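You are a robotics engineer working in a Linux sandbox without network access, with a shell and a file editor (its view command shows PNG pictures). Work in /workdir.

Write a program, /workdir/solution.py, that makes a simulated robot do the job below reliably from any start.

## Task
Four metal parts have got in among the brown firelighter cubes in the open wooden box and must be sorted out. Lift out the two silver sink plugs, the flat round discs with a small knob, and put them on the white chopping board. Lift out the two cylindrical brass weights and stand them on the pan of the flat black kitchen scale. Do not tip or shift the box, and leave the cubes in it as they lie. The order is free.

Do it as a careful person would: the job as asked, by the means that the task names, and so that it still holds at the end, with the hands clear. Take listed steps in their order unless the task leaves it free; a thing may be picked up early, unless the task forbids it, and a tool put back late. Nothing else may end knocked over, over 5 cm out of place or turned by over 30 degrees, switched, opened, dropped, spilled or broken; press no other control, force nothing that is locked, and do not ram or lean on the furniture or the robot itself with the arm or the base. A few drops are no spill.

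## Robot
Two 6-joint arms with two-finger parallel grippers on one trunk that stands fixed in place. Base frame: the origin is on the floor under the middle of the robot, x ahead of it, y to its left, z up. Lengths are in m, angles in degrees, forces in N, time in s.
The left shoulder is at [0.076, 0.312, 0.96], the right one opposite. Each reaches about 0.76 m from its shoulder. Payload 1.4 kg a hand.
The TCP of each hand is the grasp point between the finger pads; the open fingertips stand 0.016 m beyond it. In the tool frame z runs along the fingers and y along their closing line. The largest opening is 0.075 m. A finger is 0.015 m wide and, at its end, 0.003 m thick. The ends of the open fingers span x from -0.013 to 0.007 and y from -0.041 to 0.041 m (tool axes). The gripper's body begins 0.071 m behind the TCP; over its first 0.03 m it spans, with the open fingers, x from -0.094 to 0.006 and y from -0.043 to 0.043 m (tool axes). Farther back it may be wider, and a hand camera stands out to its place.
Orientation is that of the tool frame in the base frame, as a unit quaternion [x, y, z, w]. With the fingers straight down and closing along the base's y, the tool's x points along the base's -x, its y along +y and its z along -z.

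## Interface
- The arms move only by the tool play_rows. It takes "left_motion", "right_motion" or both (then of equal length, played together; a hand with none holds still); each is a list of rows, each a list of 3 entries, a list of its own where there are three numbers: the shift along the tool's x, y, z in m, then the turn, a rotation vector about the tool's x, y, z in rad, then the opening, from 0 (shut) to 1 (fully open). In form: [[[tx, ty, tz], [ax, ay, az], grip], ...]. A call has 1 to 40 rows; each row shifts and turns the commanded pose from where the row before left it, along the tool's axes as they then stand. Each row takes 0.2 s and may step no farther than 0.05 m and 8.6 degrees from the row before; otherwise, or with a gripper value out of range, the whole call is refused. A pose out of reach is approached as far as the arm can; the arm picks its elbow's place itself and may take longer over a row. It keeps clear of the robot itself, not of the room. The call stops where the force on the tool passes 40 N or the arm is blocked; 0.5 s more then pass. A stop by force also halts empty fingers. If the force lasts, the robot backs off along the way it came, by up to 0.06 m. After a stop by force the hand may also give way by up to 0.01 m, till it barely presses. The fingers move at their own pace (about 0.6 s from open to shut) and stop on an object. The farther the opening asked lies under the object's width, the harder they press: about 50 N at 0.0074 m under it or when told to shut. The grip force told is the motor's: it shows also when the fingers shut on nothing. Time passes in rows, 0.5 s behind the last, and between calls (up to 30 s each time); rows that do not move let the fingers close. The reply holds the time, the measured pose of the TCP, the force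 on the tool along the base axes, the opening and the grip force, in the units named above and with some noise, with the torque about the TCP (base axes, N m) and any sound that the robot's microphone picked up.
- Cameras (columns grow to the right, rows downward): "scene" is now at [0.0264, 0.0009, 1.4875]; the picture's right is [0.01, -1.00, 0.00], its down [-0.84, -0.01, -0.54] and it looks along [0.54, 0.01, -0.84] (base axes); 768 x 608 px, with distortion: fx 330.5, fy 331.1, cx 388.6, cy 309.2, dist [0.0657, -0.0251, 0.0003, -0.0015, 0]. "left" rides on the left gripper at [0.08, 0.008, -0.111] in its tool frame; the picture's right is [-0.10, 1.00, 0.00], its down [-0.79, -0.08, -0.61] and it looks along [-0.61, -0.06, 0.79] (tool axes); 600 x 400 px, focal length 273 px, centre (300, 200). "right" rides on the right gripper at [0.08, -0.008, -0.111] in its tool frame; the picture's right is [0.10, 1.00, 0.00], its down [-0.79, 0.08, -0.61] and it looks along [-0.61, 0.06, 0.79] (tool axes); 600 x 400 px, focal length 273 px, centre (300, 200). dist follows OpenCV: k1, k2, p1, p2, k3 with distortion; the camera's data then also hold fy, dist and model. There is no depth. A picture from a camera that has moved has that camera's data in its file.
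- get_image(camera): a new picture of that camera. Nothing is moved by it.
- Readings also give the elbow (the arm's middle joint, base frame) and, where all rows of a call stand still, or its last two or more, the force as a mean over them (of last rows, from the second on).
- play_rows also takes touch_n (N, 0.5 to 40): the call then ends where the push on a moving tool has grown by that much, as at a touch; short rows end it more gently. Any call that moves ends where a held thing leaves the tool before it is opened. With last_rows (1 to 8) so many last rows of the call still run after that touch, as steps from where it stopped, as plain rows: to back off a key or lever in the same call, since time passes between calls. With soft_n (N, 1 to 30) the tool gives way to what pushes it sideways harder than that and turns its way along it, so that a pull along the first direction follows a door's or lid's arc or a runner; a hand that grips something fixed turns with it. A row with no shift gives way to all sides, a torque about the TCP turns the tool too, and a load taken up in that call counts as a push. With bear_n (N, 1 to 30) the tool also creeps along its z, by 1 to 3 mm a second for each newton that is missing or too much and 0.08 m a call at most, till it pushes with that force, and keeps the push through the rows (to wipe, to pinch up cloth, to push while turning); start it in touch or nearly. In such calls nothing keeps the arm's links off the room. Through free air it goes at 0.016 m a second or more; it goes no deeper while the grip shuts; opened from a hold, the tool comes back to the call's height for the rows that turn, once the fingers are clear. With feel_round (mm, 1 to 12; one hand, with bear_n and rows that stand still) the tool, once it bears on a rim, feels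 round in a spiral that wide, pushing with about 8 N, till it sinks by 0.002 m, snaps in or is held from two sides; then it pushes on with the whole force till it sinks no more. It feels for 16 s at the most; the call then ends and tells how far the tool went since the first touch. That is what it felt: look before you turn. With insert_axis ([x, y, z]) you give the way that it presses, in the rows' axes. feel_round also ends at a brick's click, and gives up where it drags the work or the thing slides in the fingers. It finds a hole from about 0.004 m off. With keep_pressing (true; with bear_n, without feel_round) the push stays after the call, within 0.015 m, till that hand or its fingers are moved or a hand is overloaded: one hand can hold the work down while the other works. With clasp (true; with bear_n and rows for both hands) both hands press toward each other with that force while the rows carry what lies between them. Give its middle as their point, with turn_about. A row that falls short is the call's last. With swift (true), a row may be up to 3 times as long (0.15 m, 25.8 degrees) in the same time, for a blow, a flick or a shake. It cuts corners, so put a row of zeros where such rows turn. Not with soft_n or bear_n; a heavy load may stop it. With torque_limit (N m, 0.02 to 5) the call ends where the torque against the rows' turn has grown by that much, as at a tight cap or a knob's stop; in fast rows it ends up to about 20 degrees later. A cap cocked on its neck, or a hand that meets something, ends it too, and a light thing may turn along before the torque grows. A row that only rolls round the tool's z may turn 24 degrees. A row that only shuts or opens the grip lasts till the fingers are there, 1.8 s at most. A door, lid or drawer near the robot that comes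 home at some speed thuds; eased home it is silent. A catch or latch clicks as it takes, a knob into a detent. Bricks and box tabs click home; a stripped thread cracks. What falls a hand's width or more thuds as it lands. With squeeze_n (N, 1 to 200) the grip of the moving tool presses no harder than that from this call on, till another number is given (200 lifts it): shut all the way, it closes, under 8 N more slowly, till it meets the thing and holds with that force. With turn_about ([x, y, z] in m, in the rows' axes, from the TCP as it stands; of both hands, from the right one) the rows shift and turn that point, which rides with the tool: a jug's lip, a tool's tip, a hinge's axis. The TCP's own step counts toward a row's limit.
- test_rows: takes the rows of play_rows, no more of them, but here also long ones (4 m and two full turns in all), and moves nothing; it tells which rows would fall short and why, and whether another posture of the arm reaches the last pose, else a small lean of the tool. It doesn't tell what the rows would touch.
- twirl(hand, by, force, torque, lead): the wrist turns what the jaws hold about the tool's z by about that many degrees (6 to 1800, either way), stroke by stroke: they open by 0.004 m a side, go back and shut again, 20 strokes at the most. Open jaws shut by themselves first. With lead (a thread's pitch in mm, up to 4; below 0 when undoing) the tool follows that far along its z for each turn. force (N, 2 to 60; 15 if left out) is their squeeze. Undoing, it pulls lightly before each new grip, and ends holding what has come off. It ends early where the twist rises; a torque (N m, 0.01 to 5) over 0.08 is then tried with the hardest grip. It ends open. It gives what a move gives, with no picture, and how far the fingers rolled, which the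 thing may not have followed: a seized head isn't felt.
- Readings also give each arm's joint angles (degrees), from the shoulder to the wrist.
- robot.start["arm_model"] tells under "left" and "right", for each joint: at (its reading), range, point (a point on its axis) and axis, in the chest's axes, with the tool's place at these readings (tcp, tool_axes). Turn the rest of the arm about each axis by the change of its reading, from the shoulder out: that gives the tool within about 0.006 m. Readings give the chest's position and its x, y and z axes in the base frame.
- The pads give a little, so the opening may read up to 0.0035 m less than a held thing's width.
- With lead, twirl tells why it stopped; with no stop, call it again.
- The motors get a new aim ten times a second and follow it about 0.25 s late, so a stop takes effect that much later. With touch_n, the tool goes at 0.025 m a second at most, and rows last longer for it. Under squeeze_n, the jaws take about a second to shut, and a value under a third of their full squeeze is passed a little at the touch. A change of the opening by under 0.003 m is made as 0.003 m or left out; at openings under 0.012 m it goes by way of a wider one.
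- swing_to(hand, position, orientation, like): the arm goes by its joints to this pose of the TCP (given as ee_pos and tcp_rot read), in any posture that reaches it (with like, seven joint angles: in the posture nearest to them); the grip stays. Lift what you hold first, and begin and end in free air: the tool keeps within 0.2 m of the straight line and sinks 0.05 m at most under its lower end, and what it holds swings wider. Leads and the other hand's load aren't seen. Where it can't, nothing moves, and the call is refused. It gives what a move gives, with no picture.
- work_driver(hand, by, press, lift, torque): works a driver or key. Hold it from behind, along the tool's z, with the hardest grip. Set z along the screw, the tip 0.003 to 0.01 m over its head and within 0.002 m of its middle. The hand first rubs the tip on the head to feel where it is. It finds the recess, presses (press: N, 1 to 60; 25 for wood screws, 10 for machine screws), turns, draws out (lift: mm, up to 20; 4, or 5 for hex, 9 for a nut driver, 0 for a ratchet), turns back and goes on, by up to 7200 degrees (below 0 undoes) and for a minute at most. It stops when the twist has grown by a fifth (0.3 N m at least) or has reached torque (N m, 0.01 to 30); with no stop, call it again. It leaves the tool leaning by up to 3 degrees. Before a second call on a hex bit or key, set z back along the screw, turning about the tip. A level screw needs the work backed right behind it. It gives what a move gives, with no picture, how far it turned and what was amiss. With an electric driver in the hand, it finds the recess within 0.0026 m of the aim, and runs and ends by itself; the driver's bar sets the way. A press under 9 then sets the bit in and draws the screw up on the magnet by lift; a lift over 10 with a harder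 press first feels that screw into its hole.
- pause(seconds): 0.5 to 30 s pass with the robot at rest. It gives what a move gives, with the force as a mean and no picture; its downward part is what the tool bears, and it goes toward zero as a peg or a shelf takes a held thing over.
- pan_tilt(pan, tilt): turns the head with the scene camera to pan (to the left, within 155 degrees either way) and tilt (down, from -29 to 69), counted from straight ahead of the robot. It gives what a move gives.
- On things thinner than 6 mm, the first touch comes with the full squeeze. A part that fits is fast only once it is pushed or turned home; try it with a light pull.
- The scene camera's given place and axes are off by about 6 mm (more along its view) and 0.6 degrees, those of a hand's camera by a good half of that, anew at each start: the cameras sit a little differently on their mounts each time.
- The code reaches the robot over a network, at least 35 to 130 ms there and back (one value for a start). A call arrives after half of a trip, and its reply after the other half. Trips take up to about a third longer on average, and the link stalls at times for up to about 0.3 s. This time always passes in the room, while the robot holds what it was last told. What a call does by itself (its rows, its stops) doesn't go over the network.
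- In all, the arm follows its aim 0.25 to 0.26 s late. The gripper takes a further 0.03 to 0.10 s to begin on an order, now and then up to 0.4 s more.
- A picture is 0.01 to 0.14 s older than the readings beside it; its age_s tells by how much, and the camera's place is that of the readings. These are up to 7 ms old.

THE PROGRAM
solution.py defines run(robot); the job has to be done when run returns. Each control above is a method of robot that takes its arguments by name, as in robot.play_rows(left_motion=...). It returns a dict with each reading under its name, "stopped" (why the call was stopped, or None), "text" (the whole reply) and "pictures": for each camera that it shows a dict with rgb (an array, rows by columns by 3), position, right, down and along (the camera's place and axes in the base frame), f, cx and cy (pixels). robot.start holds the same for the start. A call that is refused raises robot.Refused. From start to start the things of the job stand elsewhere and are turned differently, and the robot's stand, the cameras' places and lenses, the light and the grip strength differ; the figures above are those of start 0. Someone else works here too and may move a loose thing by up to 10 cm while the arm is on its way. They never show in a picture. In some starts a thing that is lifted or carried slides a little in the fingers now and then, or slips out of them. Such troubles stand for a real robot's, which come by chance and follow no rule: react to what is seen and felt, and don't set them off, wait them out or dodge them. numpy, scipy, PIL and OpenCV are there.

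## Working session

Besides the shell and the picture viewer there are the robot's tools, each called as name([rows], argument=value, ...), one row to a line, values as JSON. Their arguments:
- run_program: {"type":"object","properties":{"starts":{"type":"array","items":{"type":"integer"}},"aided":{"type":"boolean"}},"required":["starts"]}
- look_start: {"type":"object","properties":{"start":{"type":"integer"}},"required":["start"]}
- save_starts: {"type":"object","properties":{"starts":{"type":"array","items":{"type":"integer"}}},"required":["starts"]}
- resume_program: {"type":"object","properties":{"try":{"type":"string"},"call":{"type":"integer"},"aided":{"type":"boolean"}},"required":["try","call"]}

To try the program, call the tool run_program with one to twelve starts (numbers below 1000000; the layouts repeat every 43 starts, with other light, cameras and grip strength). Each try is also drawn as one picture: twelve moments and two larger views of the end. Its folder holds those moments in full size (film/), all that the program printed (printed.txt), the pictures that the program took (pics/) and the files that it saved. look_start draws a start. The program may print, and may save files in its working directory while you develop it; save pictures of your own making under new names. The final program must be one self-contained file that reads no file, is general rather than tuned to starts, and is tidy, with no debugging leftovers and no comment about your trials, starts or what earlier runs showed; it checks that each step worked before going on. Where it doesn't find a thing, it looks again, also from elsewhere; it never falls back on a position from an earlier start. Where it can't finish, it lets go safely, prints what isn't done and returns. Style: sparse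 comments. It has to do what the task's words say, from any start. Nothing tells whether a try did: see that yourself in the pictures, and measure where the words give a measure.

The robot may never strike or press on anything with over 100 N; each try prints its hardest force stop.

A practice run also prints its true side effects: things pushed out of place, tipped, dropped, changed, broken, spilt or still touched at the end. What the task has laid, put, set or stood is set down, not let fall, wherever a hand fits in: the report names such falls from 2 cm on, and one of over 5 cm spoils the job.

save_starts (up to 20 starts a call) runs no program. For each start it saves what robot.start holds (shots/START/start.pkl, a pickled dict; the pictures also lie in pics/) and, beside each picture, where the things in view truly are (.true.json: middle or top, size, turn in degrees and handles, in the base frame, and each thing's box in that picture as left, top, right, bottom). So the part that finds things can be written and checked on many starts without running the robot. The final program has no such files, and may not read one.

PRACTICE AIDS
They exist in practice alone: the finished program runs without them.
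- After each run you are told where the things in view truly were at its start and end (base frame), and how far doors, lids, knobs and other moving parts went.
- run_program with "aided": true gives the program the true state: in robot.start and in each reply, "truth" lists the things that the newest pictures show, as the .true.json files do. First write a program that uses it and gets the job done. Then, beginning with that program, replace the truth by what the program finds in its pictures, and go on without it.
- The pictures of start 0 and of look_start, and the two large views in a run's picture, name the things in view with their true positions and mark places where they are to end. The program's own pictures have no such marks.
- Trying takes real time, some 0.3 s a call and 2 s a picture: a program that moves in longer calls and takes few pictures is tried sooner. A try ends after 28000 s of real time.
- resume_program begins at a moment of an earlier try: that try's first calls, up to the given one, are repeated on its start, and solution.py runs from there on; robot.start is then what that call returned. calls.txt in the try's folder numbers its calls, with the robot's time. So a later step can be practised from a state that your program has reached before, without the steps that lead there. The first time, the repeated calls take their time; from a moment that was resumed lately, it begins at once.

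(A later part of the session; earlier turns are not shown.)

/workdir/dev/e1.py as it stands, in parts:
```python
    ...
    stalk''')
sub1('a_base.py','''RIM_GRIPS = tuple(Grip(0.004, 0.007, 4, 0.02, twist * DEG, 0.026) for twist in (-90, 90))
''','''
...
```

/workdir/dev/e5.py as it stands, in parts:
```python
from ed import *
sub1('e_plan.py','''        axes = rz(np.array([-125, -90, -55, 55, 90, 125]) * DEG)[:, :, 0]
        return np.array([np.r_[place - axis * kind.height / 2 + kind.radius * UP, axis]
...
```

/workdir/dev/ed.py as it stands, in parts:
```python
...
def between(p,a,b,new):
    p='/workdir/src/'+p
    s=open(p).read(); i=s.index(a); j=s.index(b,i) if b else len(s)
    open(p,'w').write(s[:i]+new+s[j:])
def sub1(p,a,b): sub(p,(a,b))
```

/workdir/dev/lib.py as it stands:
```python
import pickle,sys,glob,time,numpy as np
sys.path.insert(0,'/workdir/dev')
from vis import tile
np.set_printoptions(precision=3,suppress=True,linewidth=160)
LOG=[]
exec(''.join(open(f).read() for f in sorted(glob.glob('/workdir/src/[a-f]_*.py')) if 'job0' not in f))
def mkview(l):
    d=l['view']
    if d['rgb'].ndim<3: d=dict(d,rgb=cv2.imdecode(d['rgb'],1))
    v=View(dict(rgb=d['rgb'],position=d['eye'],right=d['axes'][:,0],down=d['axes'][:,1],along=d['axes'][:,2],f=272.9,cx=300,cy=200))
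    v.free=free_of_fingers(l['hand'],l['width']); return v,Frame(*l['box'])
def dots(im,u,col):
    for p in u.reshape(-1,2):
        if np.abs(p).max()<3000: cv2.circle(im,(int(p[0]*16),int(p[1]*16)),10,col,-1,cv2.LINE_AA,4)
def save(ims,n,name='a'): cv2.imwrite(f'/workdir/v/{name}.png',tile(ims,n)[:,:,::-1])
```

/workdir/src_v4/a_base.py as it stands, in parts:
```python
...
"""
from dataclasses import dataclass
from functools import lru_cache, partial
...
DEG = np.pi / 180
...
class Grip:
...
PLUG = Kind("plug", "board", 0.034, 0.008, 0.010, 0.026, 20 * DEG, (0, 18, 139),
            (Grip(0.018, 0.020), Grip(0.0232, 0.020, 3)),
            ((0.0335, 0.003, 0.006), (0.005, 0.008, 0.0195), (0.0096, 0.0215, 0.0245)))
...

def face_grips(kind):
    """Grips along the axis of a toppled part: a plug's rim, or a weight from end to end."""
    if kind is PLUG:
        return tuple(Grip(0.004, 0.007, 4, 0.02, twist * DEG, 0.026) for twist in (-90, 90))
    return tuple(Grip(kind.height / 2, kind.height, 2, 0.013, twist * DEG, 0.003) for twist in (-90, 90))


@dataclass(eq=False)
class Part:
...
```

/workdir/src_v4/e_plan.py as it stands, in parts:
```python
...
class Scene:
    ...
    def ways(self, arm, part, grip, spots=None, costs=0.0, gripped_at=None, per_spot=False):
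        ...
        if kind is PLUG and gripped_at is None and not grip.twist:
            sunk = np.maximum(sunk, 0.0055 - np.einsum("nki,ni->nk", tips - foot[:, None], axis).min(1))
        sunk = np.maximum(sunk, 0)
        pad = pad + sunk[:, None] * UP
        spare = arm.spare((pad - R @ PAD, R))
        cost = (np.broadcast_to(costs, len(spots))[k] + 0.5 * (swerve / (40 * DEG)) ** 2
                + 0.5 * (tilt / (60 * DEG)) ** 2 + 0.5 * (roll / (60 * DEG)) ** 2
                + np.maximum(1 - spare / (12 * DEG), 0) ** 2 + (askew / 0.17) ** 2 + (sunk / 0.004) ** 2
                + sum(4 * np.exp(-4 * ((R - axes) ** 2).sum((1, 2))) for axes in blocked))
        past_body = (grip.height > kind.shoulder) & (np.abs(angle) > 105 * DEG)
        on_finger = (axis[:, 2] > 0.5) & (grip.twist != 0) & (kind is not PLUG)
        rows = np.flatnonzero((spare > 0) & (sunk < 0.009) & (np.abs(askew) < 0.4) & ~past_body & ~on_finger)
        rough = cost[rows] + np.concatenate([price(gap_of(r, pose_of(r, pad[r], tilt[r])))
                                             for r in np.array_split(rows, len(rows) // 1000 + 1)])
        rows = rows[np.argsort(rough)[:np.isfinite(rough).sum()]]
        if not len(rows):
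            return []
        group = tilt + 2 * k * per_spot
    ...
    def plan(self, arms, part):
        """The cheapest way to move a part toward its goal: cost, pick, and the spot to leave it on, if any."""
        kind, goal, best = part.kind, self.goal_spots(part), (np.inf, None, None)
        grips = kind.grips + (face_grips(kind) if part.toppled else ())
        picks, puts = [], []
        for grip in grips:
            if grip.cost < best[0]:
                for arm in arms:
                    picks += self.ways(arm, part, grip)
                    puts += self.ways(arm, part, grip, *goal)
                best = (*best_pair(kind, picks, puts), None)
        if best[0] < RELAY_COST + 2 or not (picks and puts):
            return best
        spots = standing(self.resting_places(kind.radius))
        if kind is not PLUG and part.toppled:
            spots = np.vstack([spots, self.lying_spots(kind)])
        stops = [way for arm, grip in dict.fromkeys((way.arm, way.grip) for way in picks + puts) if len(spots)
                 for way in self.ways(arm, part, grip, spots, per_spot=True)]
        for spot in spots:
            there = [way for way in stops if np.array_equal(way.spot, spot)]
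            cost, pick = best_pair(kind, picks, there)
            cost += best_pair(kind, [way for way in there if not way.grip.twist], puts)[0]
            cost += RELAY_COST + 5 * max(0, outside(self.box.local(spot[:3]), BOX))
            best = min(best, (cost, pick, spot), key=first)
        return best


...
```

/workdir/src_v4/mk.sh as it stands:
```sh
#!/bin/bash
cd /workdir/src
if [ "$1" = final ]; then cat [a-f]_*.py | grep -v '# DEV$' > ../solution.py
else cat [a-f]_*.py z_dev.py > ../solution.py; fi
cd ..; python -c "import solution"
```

```bash
cd /workdir/dev; python3 - <<'EOF'
from ed import *
between('a_base.py', 'def face_grips(kind):', '@dataclass(eq=False)', '''def toppled_grips(kind):
    """A toppled part can also be taken along its axis: a plug by its rim, a weight from end to end."""
    if kind is PLUG:
        return *kind.grips, *(Grip(0.004, 0.007, 4, 0.02, twist * DEG, 0.026) for twist in (-90, 90))
    *by_body, by_knob = kind.grips
    by_ends = (Grip(kind.height / 2, kind.height, 2, 0.013, twist * DEG, 0.003) for twist in (-90, 90))
    return *by_body, replace(by_knob, height=by_knob.height - 0.003), *by_ends


''')
sub1('a_base.py', 'from dataclasses import dataclass', 'from dataclasses import dataclass, replace')
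sub1('e_plan.py', '''        grips = kind.grips + (face_grips(kind) if part.toppled else ())
        picks, puts = [], []
        for grip in grips:
''', '''        picks, puts = [], []
        for grip in toppled_grips(kind) if part.toppled else kind.grips:
''')
sub1('e_plan.py', '''                + sum(4 * np.exp(-4 * ((R - axes) ** 2).sum((1, 2))) for axes in blocked))
''', '''                + (kind is not PLUG) * (np.maximum(np.abs(angle) - 120 * DEG, 0) / (12 * DEG)) ** 2
                + sum(4 * np.exp(-4 * ((R - axes) ** 2).sum((1, 2))) for axes in blocked))
''')
EOF
cd /workdir; src/mk.sh final; python3 --version; grep -n "DEV\|face_grips\|LOG\|STEPS" solution.py; awk 'length>120' solution.py; python3 -m pyflakes solution.py 2>&1 | head; wc -l solution.py; md5sum solution.py; grep -n "print(" solution.py; cat dev/t84.py | head -40
```

```text
Python 3.13.15
python3.13: No module named pyflakes
1436 solution.py
e8e650dcdc97f4334af46da6330d4cca  solution.py
1231:                print(f"The {name} has moved.")
1391:                print(f"The {part.kind.name} is still in the hand: {trouble}.")
1409:            print(f"The {part.kind.name} has to be tried again: {trouble}.")
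1424:                print(f"Looking round was cut short: {trouble}.")
1433:        print(f"Stopped: {trouble}.")
1436:            print(f"Not done: a {part.kind.name} is not on the {part.kind.goal}.")
from t20 import *
import lib
mode,seed,N=sys.argv[1],int(sys.argv[2]),int(sys.argv[3])
if len(sys.argv)>4: lib.SWERVES=np.arange(-96,97,8)*DEG
rng=np.random.default_rng(seed)
for n in range(N):
    i=rng.choice([k for k in range(43) if k not in (12,19,34)]); s=scene(i)
    k=rng.integers(2)+(0 if mode[0]=='p' else 2); p=s.parts[k]; kind=p.kind
    for q in s.parts:
        if q is not p: q.seen=0
    tilt={'w':90,'pu':0,'wu':0,'po':139,'pt':18}[mode]
    ax=(rz(rng.uniform(0,6.283))@ry(tilt*DEG))[:,2]
    start=s.box.local(p.foot)[:2]; d=rz(rng.uniform(0,6.283))[:2,0]; dist=abs(rng.normal(0,0.06))
    def foot_at(xy): return s.box.world(np.r_[xy,FLOOR])-ax*[1,1,0]*kind.height/2+depth_of(kind,ax)*UP
    pts=np.vstack([circle(r,z,24)[:,:3] for r,*zs in kind.profile for z in zs])@axes_along(ax,np.array([.6,.8,.01])).T
    def gap(xy): return -outside(s.box.local(foot_at(xy)+pts),BOX-WALL).max()
    xy=start*0.7
    for t in np.arange(0,dist,0.001):
        if gap(xy+d*0.001)<0.001: break
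        xy=xy+d*0.001
    p.foot,p.axis,p.dropped=foot_at(xy),ax,True
    t=time.time()
    grips=kind.grips+(face_grips(kind) if p.toppled else ())
    picks=[w for g in grips for a in arms for w in s.ways(a,p,g)]
    line=f'{mode} {i} box {s.box.origin[:2].round(2)} {kind.name[:5]} at {(p.middle-s.box.origin)[:2].round(3)} gap {gap(xy)*1000:.0f} yaw {np.arctan2(ax[1],ax[0])/DEG:.0f} picks {len(picks)}'
    if picks:
        w=min(picks,key=lambda w:w.cost); line+=f' best {w.cost:.1f} tw {w.grip.twist/DEG:.0f}'
        if 1:
            c,w,spot=s.plan(arms,p); line+=f' plan {c:.0f} {"relay" if spot is not None else ""}'
    print(line,round(time.time()-t),flush=True)
```

run_program(starts=[232,233,234,235,236,237,238,239,240,241,242,243])

```text
start 232: the program ran to its end; ended at 500 s after 370 calls; force stops 0; side effects: none; picture: runs/053_start232/film.png
truly, at the start (base frame, m): plug middle [0.47, 0.238, 0.93], turned 90.0 degrees; chopping board top [0.752, -0.206, 0.919], turned 5.0 degrees; plug middle [0.51, 0.042, 0.93], turned 90.0 degrees; two hundred gram weight middle [0.49, 0.11, 0.94], turned 90.0 degrees; kitchen scale pan top [0.68, 0.122, 0.928], turned -180.0 degrees; hundred gram weight middle [0.49, 0.17, 0.935], turned 90.0 degrees; firelighter cube middle [0.535, 0.24, 0.926], turned 90.0 degrees; kindling box middle [0.49, 0.14, 0.945], turned -180.0 degrees; firelighter cube middle [0.535, 0.17, 0.926], turned 90.0 degrees; kitchen scale tare button middle [0.625, 0.226, 0.929], slid to -0.0 (shut 0.0, open 0.002); kitchen scale middle [0.68, 0.14, 0.919], turned -180.0 degrees
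truly, at the end (base frame, m): plug middle [0.702, -0.201, 0.932], turned 74.0 degrees; chopping board top [0.752, -0.206, 0.919], turned 5.0 degrees; plug middle [0.709, -0.306, 0.932], turned 102.0 degrees; two hundred gram weight middle [0.653, 0.088, 0.951], turned 78.0 degrees; kitchen scale pan top [0.68, 0.122, 0.928], turned -180.0 degrees; hundred gram weight middle [0.65, 0.151, 0.946], turned 85.0 degrees; firelighter cube middle [0.535, 0.24, 0.926], turned 90.0 degrees; kindling box middle [0.49, 0.14, 0.945], turned -180.0 degrees; firelighter cube middle [0.535, 0.17, 0.926], turned 90.0 degrees; kitchen scale tare button middle [0.625, 0.226, 0.929], slid to -0.0 (shut 0.0, open 0.002)
truly, parts that move: kitchen scale tare button slides from 0 (shut) to 2 (open) mm: -0 at the start, -0 to -0 on the way, -0 at the end; island chest top drawer slides from 0 (shut) to 440 (open) mm: 0 at the start, 0 to 0 on the way, 0 at the end

start 233: the program ran to its end; ended at 401 s after 287 calls; force stops 0; side effects: none; picture: runs/053_start233/film.png
truly, at the start (base frame, m): plug middle [0.52, 0.118, 0.93], turned 90.0 degrees; chopping board top [0.706, -0.286, 0.919], turned -81.0 degrees; plug middle [0.56, -0.078, 0.93], turned 90.0 degrees; two hundred gram weight middle [0.54, -0.01, 0.94], turned 90.0 degrees; kitchen scale pan top [0.73, 0.002, 0.928], turned 180.0 degrees; hundred gram weight middle [0.54, 0.05, 0.935], turned 90.0 degrees; firelighter cube middle [0.585, 0.12, 0.926], turned 90.0 degrees; kindling box middle [0.54, 0.02, 0.945], turned -180.0 degrees; firelighter cube middle [0.585, 0.05, 0.926], turned 90.0 degrees; island chest top drawer middle [0.66, -0.166, 0.785], slid to 0.0 (shut 0.0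, open 0.44); chopping board middle [0.706, -0.286, 0.914], turned -84.0 degrees; kitchen scale tare button middle [0.675, 0.106, 0.929], slid to -0.0 (shut 0.0, open 0.002); island chest second drawer middle [0.66, -0.166, 0.655], slid to 0.0 (shut 0.0, open 0.44)
truly, at the end (base frame, m): plug middle [0.699, -0.225, 0.932], turned 80.0 degrees; chopping board top [0.706, -0.286, 0.919], turned -81.0 degrees; plug middle [0.597, -0.238, 0.932], turned 106.0 degrees; two hundred gram weight middle [0.686, -0.024, 0.951], turned 91.0 degrees; kitchen scale pan top [0.73, 0.002, 0.928], turned -180.0 degrees; hundred gram weight middle [0.689, 0.044, 0.946], turned 72.0 degrees
truly, parts that move: island chest top drawer slides from 0 (shut) to 440 (open) mm: 0 at the start, 0 to 0 on the way, 0 at the end; kitchen scale tare button slides from 0 (shut) to 2 (open) mm: -0 at the start, -0 to -0 on the way, -0 at the end; island chest second drawer slides from 0 (shut) to 440 (open) mm: 0 at the start, 0 to 0 on the way, 0 at the end

start 234: the program ran to its end; ended at 396 s after 208 calls; force stops 0; side effects: none; picture: runs/053_start234/film.png
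truly, at the start (base frame, m): plug middle [0.752, 0.087, 0.93], turned 45.0 degrees; chopping board top [0.548, -0.306, 0.919], turned 48.0 degrees; plug middle [0.641, -0.08, 0.93], turned 45.0 degrees; two hundred gram weight middle [0.675, -0.018, 0.94], turned 45.0 degrees; kitchen scale pan top [0.818, -0.144, 0.928], turned 135.0 degrees; hundred gram weight middle [0.718, 0.025, 0.935], turned 45.0 degrees; chopping board middle [0.548, -0.306, 0.914], turned 45.0 degrees; island chest top drawer middle [0.632, -0.231, 0.785], slid to 0.0 (shut 0.0, open 0.44); kindling box middle [0.697, 0.004, 0.945], turned 135.0 degrees; island chest second drawer middle [0.632, -0.231, 0.655], slid to 0.0 (shut 0.0, open 0.44)
truly, at the end (base frame, m): plug middle [0.752, 0.087, 0.93], turned 45.0 degrees; chopping board top [0.548, -0.306, 0.919], turned 48.0 degrees; plug middle [0.548, -0.298, 0.932], turned 16.0 degrees; two hundred gram weight middle [0.761, -0.145, 0.951], turned 67.0 degrees; kitchen scale pan top [0.818, -0.144, 0.928], turned 135.0 degrees; hundred gram weight middle [0.718, 0.025, 0.935], turned 45.0 degrees; chopping board middle [0.548, -0.306, 0.914], turned 45.0 degrees
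truly, parts that move: island chest top drawer slides from 0 (shut) to 440 (open) mm: 0 at the start, 0 to 0 on the way, 0 at the end; island chest second drawer slides from 0 (shut) to 440 (open) mm: 0 at the start, 0 to 0 on the way, 0 at the end; kitchen scale tare button slides from 0 (shut) to 2 (open) mm: -0 at the start, -0 to -0 on the way, -0 at the end; island chest third drawer slides from 0 (shut) to 440 (open) mm: 0 at the start, 0 to 0 on the way, 0 at the end
Not done: a plug is not on the board.
Not done: a small weight is not on the scale.

start 235: the program ran to its end; ended at 590 s after 421 calls; force stops 0; side effects: none; picture: runs/053_start235/film.png
truly, at the start (base frame, m): plug middle [0.47, 0.281, 0.93], turned 90.0 degrees; chopping board top [0.694, -0.183, 0.919], turned 101.0 degrees; plug middle [0.51, 0.085, 0.93], turned 90.0 degrees; two hundred gram weight middle [0.49, 0.153, 0.94], turned 90.0 degrees; kitchen scale pan top [0.68, 0.165, 0.928], turned -180.0 degrees; hundred gram weight middle [0.49, 0.213, 0.935], turned 90.0 degrees; firelighter cube middle [0.445, 0.153, 0.926], turned 90.0 degrees; kindling box middle [0.49, 0.183, 0.945], turned -180.0 degrees; firelighter cube middle [0.535, 0.283, 0.926], turned 90.0 degrees; firelighter cube middle [0.535, 0.213, 0.926], turned 90.0 degrees; kitchen scale tare button middle [0.625, 0.269, 0.929], slid to -0.0 (shut 0.0, open 0.002); kitchen scale middle [0.68, 0.183, 0.919], turned -180.0 degrees
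truly, at the end (base frame, m): plug middle [0.684, -0.128, 0.932], turned 62.0 degrees; chopping board top [0.694, -0.183, 0.919], turned 101.0 degrees; plug middle [0.586, -0.138, 0.932], turned 64.0 degrees; two hundred gram weight middle [0.655, 0.138, 0.951], turned 86.0 degrees; kitchen scale pan top [0.68, 0.165, 0.928], turned -180.0 degrees; hundred gram weight middle [0.655, 0.197, 0.946], turned 91.0 degrees; firelighter cube middle [0.535, 0.283, 0.926], turned 90.0 degrees; kindling box middle [0.49, 0.183, 0.945], turned 180.0 degrees; firelighter cube middle [0.445, 0.153, 0.926], turned 90.0 degrees; firelighter cube middle [0.535, 0.213, 0.926], turned 90.0 degrees; kitchen scale tare button middle [0.625, 0.269, 0.929], slid to -0.0 (shut 0.0, open 0.002)
truly, parts that move: kitchen scale tare button slides from 0 (shut) to 2 (open) mm: -0 at the start, -0 to -0 on the way, -0 at the end; island chest top drawer slides from 0 (shut) to 440 (open) mm: 0 at the start, 0 to 0 on the way, 0 at the end
The plug has to be tried again: it is not in the fingers.

start 236: the program ran to its end; ended at 417 s after 294 calls; force stops 0; side effects: none; picture: runs/053_start236/film.png
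truly, at the start (base frame, m): plug middle [0.456, 0.228, 0.93], turned 90.0 degrees; chopping board top [0.642, -0.163, 0.919], turned -86.0 degrees; plug middle [0.496, 0.032, 0.93], turned 90.0 degrees; two hundred gram weight middle [0.476, 0.1, 0.94], turned 90.0 degrees; kitchen scale pan top [0.666, 0.112, 0.928], turned -180.0 degrees; hundred gram weight middle [0.476, 0.16, 0.935], turned 90.0 degrees; firelighter cube middle [0.431, 0.1, 0.926], turned 90.0 degrees; kindling box middle [0.476, 0.13, 0.945], turned -180.0 degrees; firelighter cube middle [0.521, 0.23, 0.926], turned 90.0 degrees; firelighter cube middle [0.521, 0.16, 0.926], turned 90.0 degrees; kitchen scale tare button middle [0.611, 0.216, 0.929], slid to -0.0 (shut 0.0, open 0.002); chopping board middle [0.642, -0.163, 0.914], turned -89.0 degrees; kitchen scale middle [0.666, 0.13, 0.919], turned -180.0 degrees; island chest top drawer middle [0.66, -0.116, 0.785], slid to 0.0 (shut 0.0, open 0.44)
truly, at the end (base frame, m): plug middle [0.531, -0.112, 0.932], turned 15.0 degrees; chopping board top [0.642, -0.163, 0.919], turned -86.0 degrees; plug middle [0.533, -0.215, 0.932], turned 16.0 degrees; two hundred gram weight middle [0.64, 0.081, 0.951], turned 72.0 degrees; kitchen scale pan top [0.666, 0.112, 0.928], turned -180.0 degrees; hundred gram weight middle [0.642, 0.144, 0.946], turned 83.0 degrees; firelighter cube middle [0.521, 0.23, 0.926], turned 90.0 degrees; kindling box middle [0.476, 0.13, 0.945], turned 180.0 degrees; firelighter cube middle [0.521, 0.16, 0.926], turned 90.0 degrees; firelighter cube middle [0.431, 0.1, 0.926], turned 90.0 degrees; kitchen scale tare button middle [0.611, 0.216, 0.929], slid to -0.0 (shut 0.0, open 0.002)
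truly, parts that move: kitchen scale tare button slides from 0 (shut) to 2 (open) mm: -0 at the start, -0 to -0 on the way, -0 at the end; island chest top drawer slides from 0 (shut) to 440 (open) mm: 0 at the start, 0 to 0 on the way, 0 at the end

start 237: the program ran to its end; ended at 1050 s after 671 calls; force stops 0; side effects: none; picture: runs/053_start237/film.png
truly, at the start (base frame, m): plug middle [0.694, 0.194, 0.93], turned 45.0 degrees; chopping board top [0.605, -0.337, 0.919], turned -117.0 degrees; plug middle [0.583, 0.028, 0.93], turned 45.0 degrees; two hundred gram weight middle [0.617, 0.09, 0.94], turned 45.0 degrees; kitchen scale pan top [0.76, -0.036, 0.928], turned 135.0 degrees; hundred gram weight middle [0.66, 0.132, 0.935], turned 45.0 degrees; firelighter cube middle [0.585, 0.122, 0.926], turned 45.0 degrees; kindling box middle [0.639, 0.111, 0.945], turned 135.0 degrees; chopping board middle [0.605, -0.337, 0.914], turned -120.0 degrees; firelighter cube middle [0.692, 0.1, 0.926], turned 45.0 degrees; firelighter cube middle [0.741, 0.15, 0.926], turned 45.0 degrees; island chest top drawer middle [0.632, -0.231, 0.785], slid to 0.0 (shut 0.0, open 0.44); island chest second drawer middle [0.632, -0.231, 0.655], slid to 0.0 (shut 0.0, open 0.44)
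truly, at the end (base frame, m): plug middle [0.541, -0.231, 0.932], turned 10.0 degrees; chopping board top [0.605, -0.337, 0.919], turned -117.0 degrees; plug middle [0.489, -0.327, 0.932], turned 39.0 degrees; two hundred gram weight middle [0.712, -0.04, 0.951], turned 15.0 degrees; hundred gram weight middle [0.742, -0.076, 0.946], turned 31.0 degrees; chopping board middle [0.605, -0.337, 0.914], turned -120.0 degrees
truly, parts that move: island chest top drawer slides from 0 (shut) to 440 (open) mm: 0 at the start, 0 to 0 on the way, 0 at the end; island chest second drawer slides from 0 (shut) to 440 (open) mm: 0 at the start, 0 to 0 on the way, 0 at the end; kitchen scale tare button slides from 0 (shut) to 2 (open) mm: -0 at the start, -0 to -0 on the way, -0 at the end; island chest third drawer slides from 0 (shut) to 440 (open) mm: 0 at the start, 0 to 0 on the way, 0 at the end
The plug has to be tried again: it is not in the fingers.
The large weight has to be tried again: the left arm stopped: stopped in row 3 (left hand): the held thing left the tool; the commanded pose is now the measured one.

start 238: the program ran to its end; ended at 577 s after 422 calls; force stops 0; side effects: none; picture: runs/053_start238/film.png
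truly, at the start (base frame, m): plug middle [0.52, 0.312, 0.93], turned 90.0 degrees; chopping board top [0.725, -0.101, 0.919], turned 90.0 degrees; plug middle [0.56, 0.116, 0.93], turned 90.0 degrees; two hundred gram weight middle [0.54, 0.184, 0.94], turned 90.0 degrees; kitchen scale pan top [0.73, 0.196, 0.928], turned -180.0 degrees; hundred gram weight middle [0.54, 0.244, 0.935], turned 90.0 degrees; kindling box middle [0.54, 0.214, 0.945], turned -180.0 degrees; firelighter cube middle [0.585, 0.314, 0.926], turned 90.0 degrees; firelighter cube middle [0.585, 0.244, 0.926], turned 90.0 degrees; kitchen scale tare button middle [0.675, 0.3, 0.929], slid to -0.0 (shut 0.0, open 0.002); chopping board middle [0.725, -0.101, 0.914], turned 87.0 degrees; kitchen scale middle [0.73, 0.214, 0.919], turned -180.0 degrees; island chest top drawer middle [0.66, 0.034, 0.785], slid to 0.0 (shut 0.0, open 0.44)
truly, at the end (base frame, m): plug middle [0.591, -0.15, 0.932], turned 32.0 degrees; chopping board top [0.725, -0.101, 0.919], turned 90.0 degrees; plug middle [0.616, -0.039, 0.932], turned 82.0 degrees; two hundred gram weight middle [0.704, 0.149, 0.951], turned 82.0 degrees; kitchen scale pan top [0.73, 0.196, 0.928], turned -180.0 degrees; hundred gram weight middle [0.699, 0.21, 0.946], turned 81.0 degrees; firelighter cube middle [0.585, 0.314, 0.926], turned 90.0 degrees; kindling box middle [0.54, 0.214, 0.945], turned -180.0 degrees; firelighter cube middle [0.585, 0.244, 0.926], turned 90.0 degrees
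truly, parts that move: kitchen scale tare button slides from 0 (shut) to 2 (open) mm: -0 at the start, -0 to -0 on the way, -0 at the end; island chest top drawer slides from 0 (shut) to 440 (open) mm: 0 at the start, 0 to 0 on the way, 0 at the end; island chest second drawer slides from 0 (shut) to 440 (open) mm: 0 at the start, 0 to 0 on the way, 0 at the end; island chest third drawer slides from 0 (shut) to 440 (open) mm: 0 at the start, 0 to 0 on the way, 0 at the end
The plug has to be tried again: it is not in the fingers.

start 239: the program ran to its end; ended at 499 s after 359 calls; force stops 0; side effects: none; picture: runs/053_start239/film.png
truly, at the start (base frame, m): plug middle [0.47, 0.26, 0.93], turned 90.0 degrees; chopping board top [0.624, -0.182, 0.919], turned 107.0 degrees; plug middle [0.51, 0.064, 0.93], turned 90.0 degrees; two hundred gram weight middle [0.49, 0.132, 0.94], turned 90.0 degrees; kitchen scale pan top [0.68, 0.144, 0.928], turned 180.0 degrees; hundred gram weight middle [0.49, 0.192, 0.935], turned 90.0 degrees; chopping board middle [0.624, -0.182, 0.914], turned 104.0 degrees; firelighter cube middle [0.535, 0.262, 0.926], turned 90.0 degrees; island chest top drawer middle [0.61, -0.116, 0.785], slid to 0.0 (shut 0.0, open 0.44); firelighter cube middle [0.445, 0.132, 0.926], turned 90.0 degrees; kindling box middle [0.49, 0.162, 0.945], turned -180.0 degrees; firelighter cube middle [0.535, 0.192, 0.926], turned 90.0 degrees; island chest second drawer middle [0.61, -0.116, 0.655], slid to 0.0 (shut 0.0, open 0.44)
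truly, at the end (base frame, m): plug middle [0.625, -0.172, 0.932], turned 73.0 degrees; chopping board top [0.624, -0.182, 0.919], turned 107.0 degrees; plug middle [0.506, -0.149, 0.932], turned 57.0 degrees; two hundred gram weight middle [0.652, 0.114, 0.951], turned 78.0 degrees; kitchen scale pan top [0.68, 0.144, 0.928], turned -180.0 degrees; hundred gram weight middle [0.653, 0.173, 0.946], turned 84.0 degrees; firelighter cube middle [0.535, 0.262, 0.926], turned 90.0 degrees; kindling box middle [0.49, 0.162, 0.945], turned -180.0 degrees; firelighter cube middle [0.535, 0.192, 0.926], turned 90.0 degrees; kitchen scale tare button middle [0.625, 0.248, 0.929], slid to -0.0 (shut 0.0, open 0.002)
truly, parts that move: island chest top drawer slides from 0 (shut) to 440 (open) mm: 0 at the start, 0 to 0 on the way, 0 at the end; island chest second drawer slides from 0 (shut) to 440 (open) mm: 0 at the start, 0 to 0 on the way, 0 at the end; kitchen scale tare button slides from 0 (shut) to 2 (open) mm: -0 at the start, -0 to -0 on the way, -0 at the end

start 240: the program ran to its end; ended at 807 s after 507 calls; force stops 0; side effects: none; picture: runs/053_start240/film.png
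truly, at the start (base frame, m): plug middle [0.661, 0.138, 0.93], turned 45.0 degrees; chopping board top [0.505, -0.28, 0.919], turned -135.0 degrees; plug middle [0.551, -0.029, 0.93], turned 45.0 degrees; two hundred gram weight middle [0.585, 0.033, 0.94], turned 45.0 degrees; kitchen scale pan top [0.728, -0.093, 0.928], turned 135.0 degrees; hundred gram weight middle [0.627, 0.076, 0.935], turned 45.0 degrees; chopping board middle [0.505, -0.28, 0.914], turned -138.0 degrees; firelighter cube middle [0.553, 0.065, 0.926], turned 45.0 degrees; kindling box middle [0.606, 0.054, 0.945], turned 135.0 degrees; island chest top drawer middle [0.561, -0.16, 0.785], slid to 0.0 (shut 0.0, open 0.44); firelighter cube middle [0.659, 0.044, 0.926], turned 45.0 degrees; firelighter cube middle [0.709, 0.093, 0.926], turned 45.0 degrees; island chest second drawer middle [0.561, -0.16, 0.655], slid to 0.0 (shut 0.0, open 0.44)
truly, at the end (base frame, m): plug middle [0.471, -0.165, 0.932], turned 25.0 degrees; chopping board top [0.505, -0.28, 0.919], turned -136.0 degrees; plug middle [0.545, -0.318, 0.932], turned -3.0 degrees; two hundred gram weight middle [0.693, -0.091, 0.951], turned 40.0 degrees; hundred gram weight middle [0.715, -0.144, 0.946], turned 41.0 degrees; chopping board middle [0.505, -0.28, 0.914], turned -139.0 degrees
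truly, parts that move: island chest top drawer slides from 0 (shut) to 440 (open) mm: 0 at the start, 0 to 0 on the way, 0 at the end; island chest second drawer slides from 0 (shut) to 440 (open) mm: 0 at the start, 0 to 0 on the way, 0 at the end; kitchen scale tare button slides from 0 (shut) to 2 (open) mm: -0 at the start, -0 to -0 on the way, -0 at the end; island chest third drawer slides from 0 (shut) to 440 (open) mm: 0 at the start, 0 to 0 on the way, 0 at the end
The plug has to be tried again: it is not in the fingers.
The large weight has to be tried again: it is no longer where it was.

start 241: the program ran to its end; ended at 630 s after 389 calls; force stops 4, the hardest at 40 N; side effects: none; picture: runs/053_start241/film.png
truly, at the start (base frame, m): plug middle [0.515, 0.128, 0.93], turned 90.0 degrees; chopping board top [0.72, -0.285, 0.919], turned 90.0 degrees; plug middle [0.555, -0.068, 0.93], turned 90.0 degrees; two hundred gram weight middle [0.535, 0.0, 0.94], turned 90.0 degrees; kitchen scale pan top [0.725, 0.012, 0.928], turned 180.0 degrees; hundred gram weight middle [0.535, 0.06, 0.935], turned 90.0 degrees; firelighter cube middle [0.58, 0.13, 0.926], turned 90.0 degrees; kindling box middle [0.535, 0.03, 0.945], turned -180.0 degrees; firelighter cube middle [0.58, 0.06, 0.926], turned 90.0 degrees
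truly, at the end (base frame, m): plug middle [0.614, -0.222, 0.932], turned 83.0 degrees; chopping board top [0.72, -0.285, 0.919], turned 90.0 degrees; plug middle [0.61, -0.328, 0.932], turned 104.0 degrees; two hundred gram weight middle [0.677, 0.0, 0.951], turned 107.0 degrees; kitchen scale pan top [0.725, 0.012, 0.928], turned 180.0 degrees; hundred gram weight middle [0.684, 0.041, 0.946], turned 74.0 degrees
truly, parts that move: kitchen scale tare button slides from 0 (shut) to 2 (open) mm: -0 at the start, -0 to -0 on the way, -0 at the end; island chest top drawer slides from 0 (shut) to 440 (open) mm: 0 at the start, 0 to 0 on the way, 0 at the end
The plug has to be tried again: the right arm stopped: stopped in row 9 (right hand): the force on the tool passed its limit at 40 N (the readings are from after the stop); the commanded pose is now the measured one.
Looking round was cut short: the right arm stopped: stopped in row 5 (right hand): the force on the tool passed its limit at 40 N (the readings are from after the stop); the commanded pose is now the measured one.
Looking round was cut short: the right arm stopped: stopped in row 7 (right hand): the force on the tool passed its limit at 40 N (the readings are from after the stop); the commanded pose is now the measured one.
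Looking round was cut short: the right arm stopped: stopped in row 8 (right hand): the force on the tool passed its limit at 40 N (the readings are from after the stop); the commanded pose is now the measured one.
The small weight has to be tried again: the left arm stopped: stopped in row 3 (left hand): the held thing left the tool; the commanded pose is now the measured one.

start 242: the program ran to its end; ended at 399 s after 292 calls; force stops 0; side effects: none; picture: runs/053_start242/film.png
truly, at the start (base frame, m): plug middle [0.374, 0.228, 0.93], turned 90.0 degrees; chopping board top [0.676, -0.207, 0.919], turned -162.0 degrees; plug middle [0.414, 0.032, 0.93], turned 90.0 degrees; two hundred gram weight middle [0.394, 0.1, 0.94], turned 90.0 degrees; kitchen scale pan top [0.584, 0.112, 0.928], turned 180.0 degrees; hundred gram weight middle [0.394, 0.16, 0.935], turned 90.0 degrees; firelighter cube middle [0.439, 0.23, 0.926], turned 90.0 degrees; chopping board middle [0.676, -0.207, 0.914], turned -165.0 degrees; firelighter cube middle [0.439, 0.16, 0.926], turned 90.0 degrees; kindling box middle [0.394, 0.13, 0.945], turned -180.0 degrees; island chest top drawer middle [0.61, -0.116, 0.785], slid to 0.0 (shut 0.0, open 0.44); firelighter cube middle [0.349, 0.1, 0.926], turned 90.0 degrees; kitchen scale tare button middle [0.529, 0.216, 0.929], slid to -0.0 (shut 0.0, open 0.002); island chest second drawer middle [0.61, -0.116, 0.655], slid to 0.0 (shut 0.0, open 0.44)
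truly, at the end (base frame, m): plug middle [0.646, -0.1, 0.932], turned 10.0 degrees; chopping board top [0.676, -0.207, 0.919], turned -162.0 degrees; plug middle [0.604, -0.163, 0.932], turned 23.0 degrees; two hundred gram weight middle [0.554, 0.141, 0.951], turned 103.0 degrees; kitchen scale pan top [0.584, 0.112, 0.928], turned -180.0 degrees; hundred gram weight middle [0.556, 0.078, 0.946], turned 97.0 degrees; firelighter cube middle [0.439, 0.23, 0.926], turned 90.0 degrees; firelighter cube middle [0.439, 0.16, 0.926], turned 90.0 degrees; kindling box middle [0.394, 0.13, 0.945], turned 180.0 degrees; kitchen scale tare button middle [0.529, 0.216, 0.929], slid to -0.0 (shut 0.0, open 0.002); firelighter cube middle [0.349, 0.1, 0.926], turned 90.0 degrees
truly, parts that move: island chest top drawer slides from 0 (shut) to 440 (open) mm: 0 at the start, 0 to 0 on the way, 0 at the end; kitchen scale tare button slides from 0 (shut) to 2 (open) mm: -0 at the start, -0 to -0 on the way, -0 at the end; island chest second drawer slides from 0 (shut) to 440 (open) mm: 0 at the start, 0 to 0 on the way, 0 at the end

start 243: the program ran to its end; ended at 549 s after 427 calls; force stops 0; side effects: none; picture: runs/053_start243/film.png
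truly, at the start (base frame, m): plug middle [0.518, 0.278, 0.93], turned 90.0 degrees; chopping board top [0.617, -0.166, 0.919], turned -177.0 degrees; plug middle [0.558, 0.082, 0.93], turned 90.0 degrees; two hundred gram weight middle [0.538, 0.15, 0.94], turned 90.0 degrees; kitchen scale pan top [0.728, 0.162, 0.928], turned -180.0 degrees; hundred gram weight middle [0.538, 0.21, 0.935], turned 90.0 degrees; chopping board middle [0.617, -0.166, 0.914], turned -180.0 degrees; kindling box middle [0.538, 0.18, 0.945], turned -180.0 degrees; firelighter cube middle [0.583, 0.28, 0.926], turned 90.0 degrees; firelighter cube middle [0.583, 0.21, 0.926], turned 90.0 degrees; kitchen scale tare button middle [0.673, 0.266, 0.929], slid to -0.0 (shut 0.0, open 0.002); kitchen scale middle [0.728, 0.18, 0.919], turned -180.0 degrees; island chest top drawer middle [0.76, -0.066, 0.785], slid to 0.0 (shut 0.0, open 0.44)
truly, at the end (base frame, m): plug middle [0.56, -0.166, 0.932], turned 39.0 degrees; chopping board top [0.617, -0.166, 0.919], turned -177.0 degrees; plug middle [0.56, -0.057, 0.932], turned 79.0 degrees; two hundred gram weight middle [0.704, 0.192, 0.951], turned 73.0 degrees; hundred gram weight middle [0.687, 0.148, 0.946], turned 79.0 degrees; firelighter cube middle [0.583, 0.28, 0.926], turned 90.0 degrees; kindling box middle [0.538, 0.18, 0.945], turned -180.0 degrees; firelighter cube middle [0.583, 0.21, 0.926], turned 90.0 degrees
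truly, parts that move: kitchen scale tare button slides from 0 (shut) to 2 (open) mm: -0 at the start, -0 to -0 on the way, -0 at the end; island chest top drawer slides from 0 (shut) to 440 (open) mm: 0 at the start, 0 to 0 on the way, 0 at the end; island chest second drawer slides from 0 (shut) to 440 (open) mm: 0 at the start, 0 to 0 on the way, 0 at the end
The plug has to be tried again: it is not in the fingers.
```

```bash
cd /workdir; cat dev/t70.py; cd dev; python3 t70.py $(cd ../runs; ls -d 053_*) 2>&1 | tail -30
```

```text
from lib import *
import lib, json
from PIL import Image
lib.slim=lambda v:None
def load(p):
    d=json.load(open(p.replace('.png','.json'))); d['rgb']=np.array(Image.open(p).convert('RGB')); return d
class R:
    def get_image(s,camera): return dict(pictures=dict(scene=load(s.p)))
for run in sys.argv[1:]:
    fs=sorted(glob.glob(f'/workdir/runs/{run}/pics/*_scene.png'))[1:]
    j=Job.__new__(Job); j.robot=R(); j.scene=Scene(); j.head_error=None; b0=None; line=run
    for p in fs if len(sys.argv)==2 else (fs[0],fs[-1]):
        j.robot.p=p; v=j.head_view(); b=find_box(v,HEAD_SPREAD*1e-4)[0]; b0=b0 or b
        line+=f' | {p[-13:-10]} '+('-' if b is None else f'{((b.origin-b0.origin)[:2]*1000).round(1)} {((b.yaw-b0.yaw)/DEG+90)%180-90:.1f}deg s{b.score:.2f}')
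    print(line.replace(' | ','\n   ') if len(sys.argv)==2 else line)
box 1.3 1.0
053_start236 | 007 [0. 0.] 0.0deg s0.99 | 324 [-0.1  0. ] 0.0deg s1.00
box 1.34 0.99
box 1.37 0.99
box 1.36 0.99
053_start237 | 007 [0. 0.] 0.0deg s0.99 | 708 [-0.   0.1] -0.0deg s0.99
box 1.23 1.0
box 1.21 1.0
box 1.24 1.0
053_start238 | 007 [0. 0.] 0.0deg s1.00 | 454 [ 0.  -0.1] -0.0deg s1.00
box 1.31 1.0
box 1.31 1.0
box 1.36 1.0
053_start239 | 007 [0. 0.] 0.0deg s1.00 | 394 [ 0. -0.] 0.0deg s1.00
box 1.21 1.0
box 1.26 1.0
box 1.29 1.0
053_start240 | 007 [0. 0.] 0.0deg s1.00 | 541 [-0.   0.1] 0.0deg s1.00
box 1.31 1.0
box 1.32 1.0
box 1.37 1.0
053_start241 | 007 [0. 0.] 0.0deg s1.00 | 415 [-0.2 -0.1] 0.0deg s1.00
box 1.3 1.0
box 1.3 1.0
box 1.33 1.0
053_start242 | 007 [0. 0.] 0.0deg s1.00 | 320 [0.1 0.1] -0.1deg s1.00
box 1.23 1.0
box 1.25 1.0
box 1.25 1.0
053_start243 | 007 [0. 0.] 0.0deg s1.00 | 462 [-0.  -0.1] 0.0deg s1.00
```

```bash
cd /workdir; ls runs/053_start241; sed -n 1,200p runs/053_start241/calls.txt | cut -c1-170 | grep -n -i "stop" | head -20
```

```text
calls.txt
film
film.png
pics
printed.txt
solution.py
```

View /workdir/runs/053_start241/film.png

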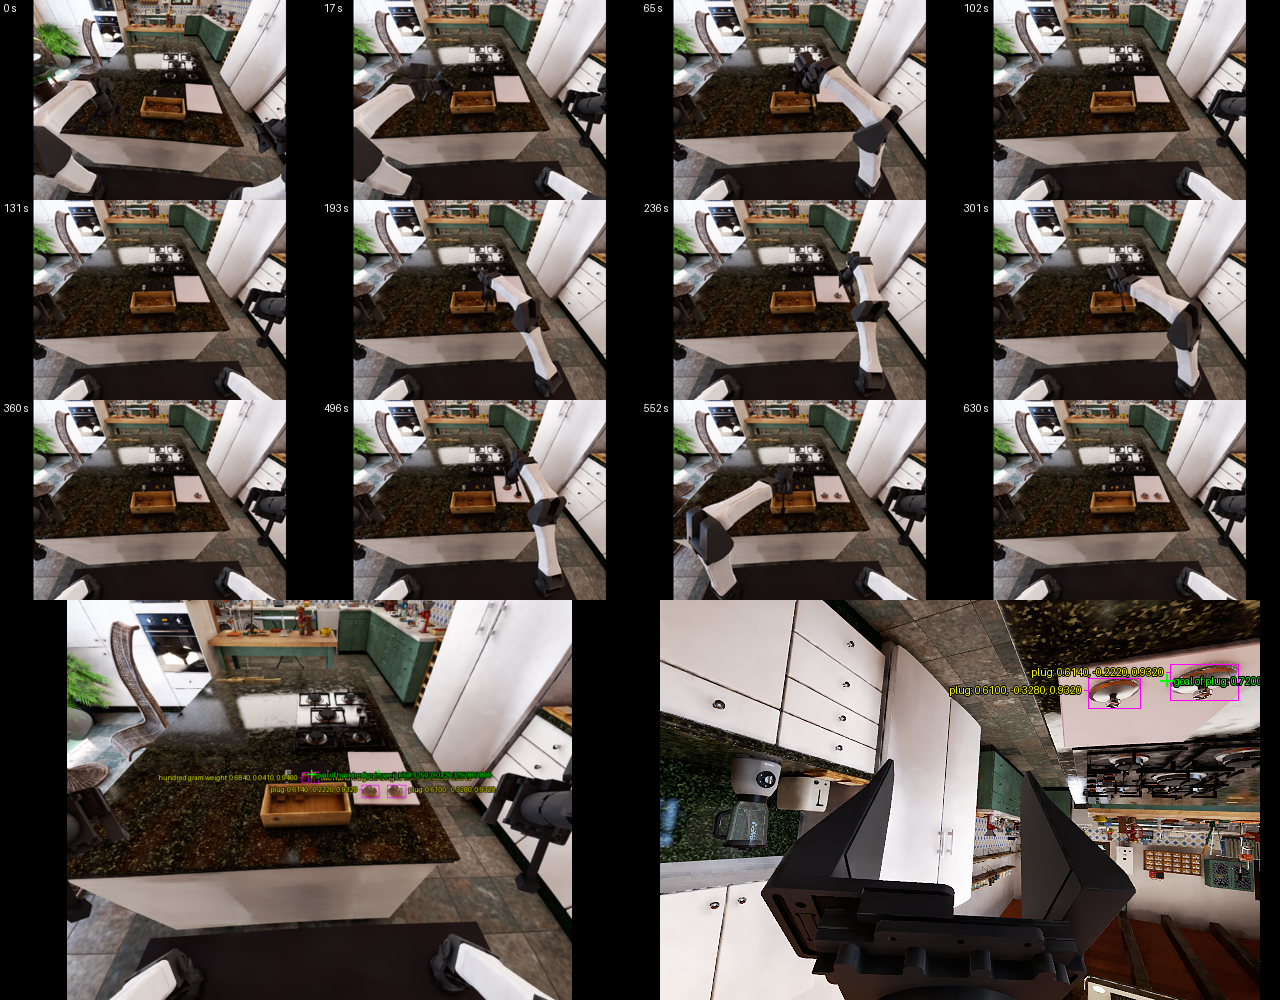

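```bash
cd /workdir; sed -n 1,110p runs/053_start241/calls.txt | cut -c1-200; ls runs/053_start241/pics | head -80 | tr '\n' ' '
```

```text
1 1.4 s play_rows
2 4.1 s play_rows
3 5.6 s play_rows
4 8.0 s play_rows
5 9.1 s pan_tilt
6 9.2 s get_image
7 10.6 s get_image
8 12.4 s play_rows
9 16.7 s play_rows
10 16.8 s get_image
11 18.8 s play_rows
12 18.8 s get_image
13 21.7 s play_rows
14 21.7 s get_image
15 25.9 s play_rows
16 26.6 s play_rows
17 30.1 s play_rows
18 30.2 s get_image
19 33.9 s play_rows
20 34.0 s get_image
21 37.0 s play_rows
22 37.0 s get_image
23 65.5 s play_rows
24 67.1 s play_rows
25 67.2 s get_image
26 69.0 s play_rows
27 73.5 s play_rows
28 74.3 s play_rows
29 75.1 s play_rows
30 75.1 s get_image
31 77.7 s play_rows
32 79.1 s play_rows
33 80.7 s play_rows
34 81.9 s play_rows
35 84.0 s play_rows
36 85.0 s play_rows
37 86.3 s play_rows
38 88.7 s play_rows
39 90.0 s play_rows
40 90.9 s play_rows
41 92.9 s play_rows
42 94.2 s play_rows
43 95.6 s play_rows
44 102.0 s play_rows
45 102.1 s get_image
46 104.0 s play_rows
47 107.7 s play_rows
48 107.8 s get_image
49 108.6 s play_rows
50 110.3 s play_rows
51 110.3 s get_image
52 112.0 s play_rows
53 112.1 s get_image
54 116.1 s play_rows
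55 116.9 s play_rows
56 121.7 s play_rows
57 121.8 s get_image
58 124.1 s play_rows
59 124.2 s get_image
60 126.8 s play_rows
61 126.8 s get_image
62 130.7 s play_rows
63 131.4 s play_rows
64 136.5 s play_rows
65 136.6 s get_image
66 139.3 s play_rows
67 139.4 s get_image
68 142.5 s play_rows
69 142.6 s get_image
70 173.4 s play_rows
71 175.6 s play_rows
72 175.7 s get_image
73 177.8 s play_rows
74 181.3 s play_rows
75 182.1 s play_rows
76 183.1 s play_rows
77 183.1 s get_image
78 184.5 s play_rows
79 185.4 s play_rows
80 186.4 s play_rows
81 187.4 s play_rows
82 189.3 s play_rows
83 190.5 s play_rows
84 191.7 s play_rows
85 192.4 s play_rows
86 193.2 s play_rows
87 194.0 s play_rows
88 194.8 s play_rows
89 195.5 s play_rows
90 196.5 s play_rows
91 197.3 s play_rows
92 198.0 s play_rows
93 198.8 s play_rows
94 199.6 s play_rows
95 200.5 s play_rows
96 201.7 s play_rows
97 203.5 s play_rows
98 204.4 s play_rows
99 205.7 s play_rows
100 207.2 s play_rows
101 208.0 s play_rows
102 211.4 s play_rows
103 212.2 s play_rows
104 212.3 s get_image
105 214.2 s play_rows
106 215.4 s play_rows
107 216.3 s play_rows
108 217.5 s play_rows
109 218.5 s play_rows
110 219.2 s play_rows
000_left.json 000_left.png 000_right.json 000_right.png 000_scene.json 000_scene.png 007_scene.json 007_scene.png 008_scene.json 008_scene.png 012_left.json 012_left.png 014_left.json 014_left.png 016_left.json 016_left.png 022_right.json 022_right.png 024_right.json 024_right.png 027_right.json 027_right.png 031_right.json 031_right.png 037_right.json 037_right.png 056_scene.json 056_scene.png 060_right.json 060_right.png 063_right.json 063_right.png 065_right.json 065_right.png 070_left.json 070_left.png 073_left.json 073_left.png 075_left.json 075_left.png 080_right.json 080_right.png 083_right.json 083_right.png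 085_right.json 085_right.png 089_right.json 089_right.png 095_right.json 095_right.png 124_scene.json 124_scene.png 152_scene.json 152_scene.png 155_right.json 155_right.png 159_right.json 159_right.png 164_right.json 164_right.png 193_scene.json 193_scene.png 217_scene.json 217_scene.png 220_right.json 220_right.png 225_left.json 225_left.png 230_left.json 230_left.png 258_scene.json 258_scene.png 261_left.json 261_left.png 263_left.json 263_left.png 265_left.json 265_left.png 270_right.json 270_right.png 
```

```bash
cd /workdir/dev; python3 t70.py $(cd ../runs; ls -d 053_*) 2>&1 | grep '^053'; cat rp.py; cat mont.py
```

```text
053_start232 | 007 [0. 0.] 0.0deg s1.00 | 402 [-0.   0.1] -0.0deg s1.00
053_start233 | 007 [0. 0.] 0.0deg s1.00 | 316 [0.3 0. ] -0.0deg s0.96
053_start234 | 007 [0. 0.] 0.0deg s1.00 | 221 [-0.  0.] -0.1deg s1.00
053_start235 | 007 [0. 0.] 0.0deg s1.00 | 458 [-0.  -0.2] -0.0deg s1.00
053_start236 | 007 [0. 0.] 0.0deg s0.99 | 324 [-0.1  0. ] 0.0deg s1.00
053_start237 | 007 [0. 0.] 0.0deg s0.99 | 708 [-0.   0.1] -0.0deg s0.99
053_start238 | 007 [0. 0.] 0.0deg s1.00 | 454 [ 0.  -0.1] -0.0deg s1.00
053_start239 | 007 [0. 0.] 0.0deg s1.00 | 394 [ 0. -0.] 0.0deg s1.00
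053_start240 | 007 [0. 0.] 0.0deg s1.00 | 541 [-0.   0.1] 0.0deg s1.00
053_start241 | 007 [0. 0.] 0.0deg s1.00 | 415 [-0.2 -0.1] 0.0deg s1.00
053_start242 | 007 [0. 0.] 0.0deg s1.00 | 320 [0.1 0.1] -0.1deg s1.00
053_start243 | 007 [0. 0.] 0.0deg s1.00 | 462 [-0.  -0.1] 0.0deg s1.00
from lib import *
import lib, json, builtins
from PIL import Image
lib.slim=lambda v:None
lib.print=lambda *a:None
def load(p):
    d=json.load(open(p.replace('.png','.json'))); d['rgb']=np.array(Image.open(p).convert('RGB')); return d
class FR:
    start=pickle.load(open(sorted(glob.glob('/workdir/shots/*/start.pkl'))[0],'rb'))
    def get_image(s,camera): return dict(pictures={camera:load(s.p)})
    def pan_tilt(s,**k): pass
def replay(run,upto=9999,hands=SIDE):
    r=FR(); j=Job(r); fs=sorted(glob.glob(f'/workdir/runs/{run}/pics/*.png'))
    r.p=[f for f in fs if 'scene' in f][1]; j.find_things(); views={}
    for i,f in enumerate(fs):
        n,cam=f.split('/')[-1][:-4].split('_'); n=int(n)
        if n==0 or n>upto or cam not in hands: continue
        r.p=f; a=j.arms[cam=='right']; a.width=WIDEST
        nxt=int(fs[i+1].split('/')[-1][:3]) if i+1<len(fs) else n
        if nxt-n>12: a.width=0.04
        views[n]=a.look(j.scene.box); a.q=a.snap()[1] if 0 else a.q
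    return j,views
import sys
from PIL import Image, ImageDraw
run=sys.argv[1]; fs=sys.argv[2:]
import glob
ims=[]
for f in fs:
    p=glob.glob(f'/workdir/runs/{run}/pics/{int(f):03d}_*.png')[0]
    m=Image.open(p).convert('RGB')
    if 'scene' in p: m=m.crop((200,170,620,450)).resize((600,400),Image.LANCZOS)
    else: m=m.rotate(180)
    m=m.point(lambda v:int(255*(v/255)**0.7))
    ImageDraw.Draw(m).text((5,5),p.split('/')[-1],fill=(0,255,0)); ims.append(m)
c=3 if len(ims)>4 else 2
o=Image.new('RGB',(600*c,400*((len(ims)+c-1)//c)))
for i,m in enumerate(ims): o.paste(m,((i%c)*600,(i//c)*400))
o.save('/workdir/v/a.png')
```

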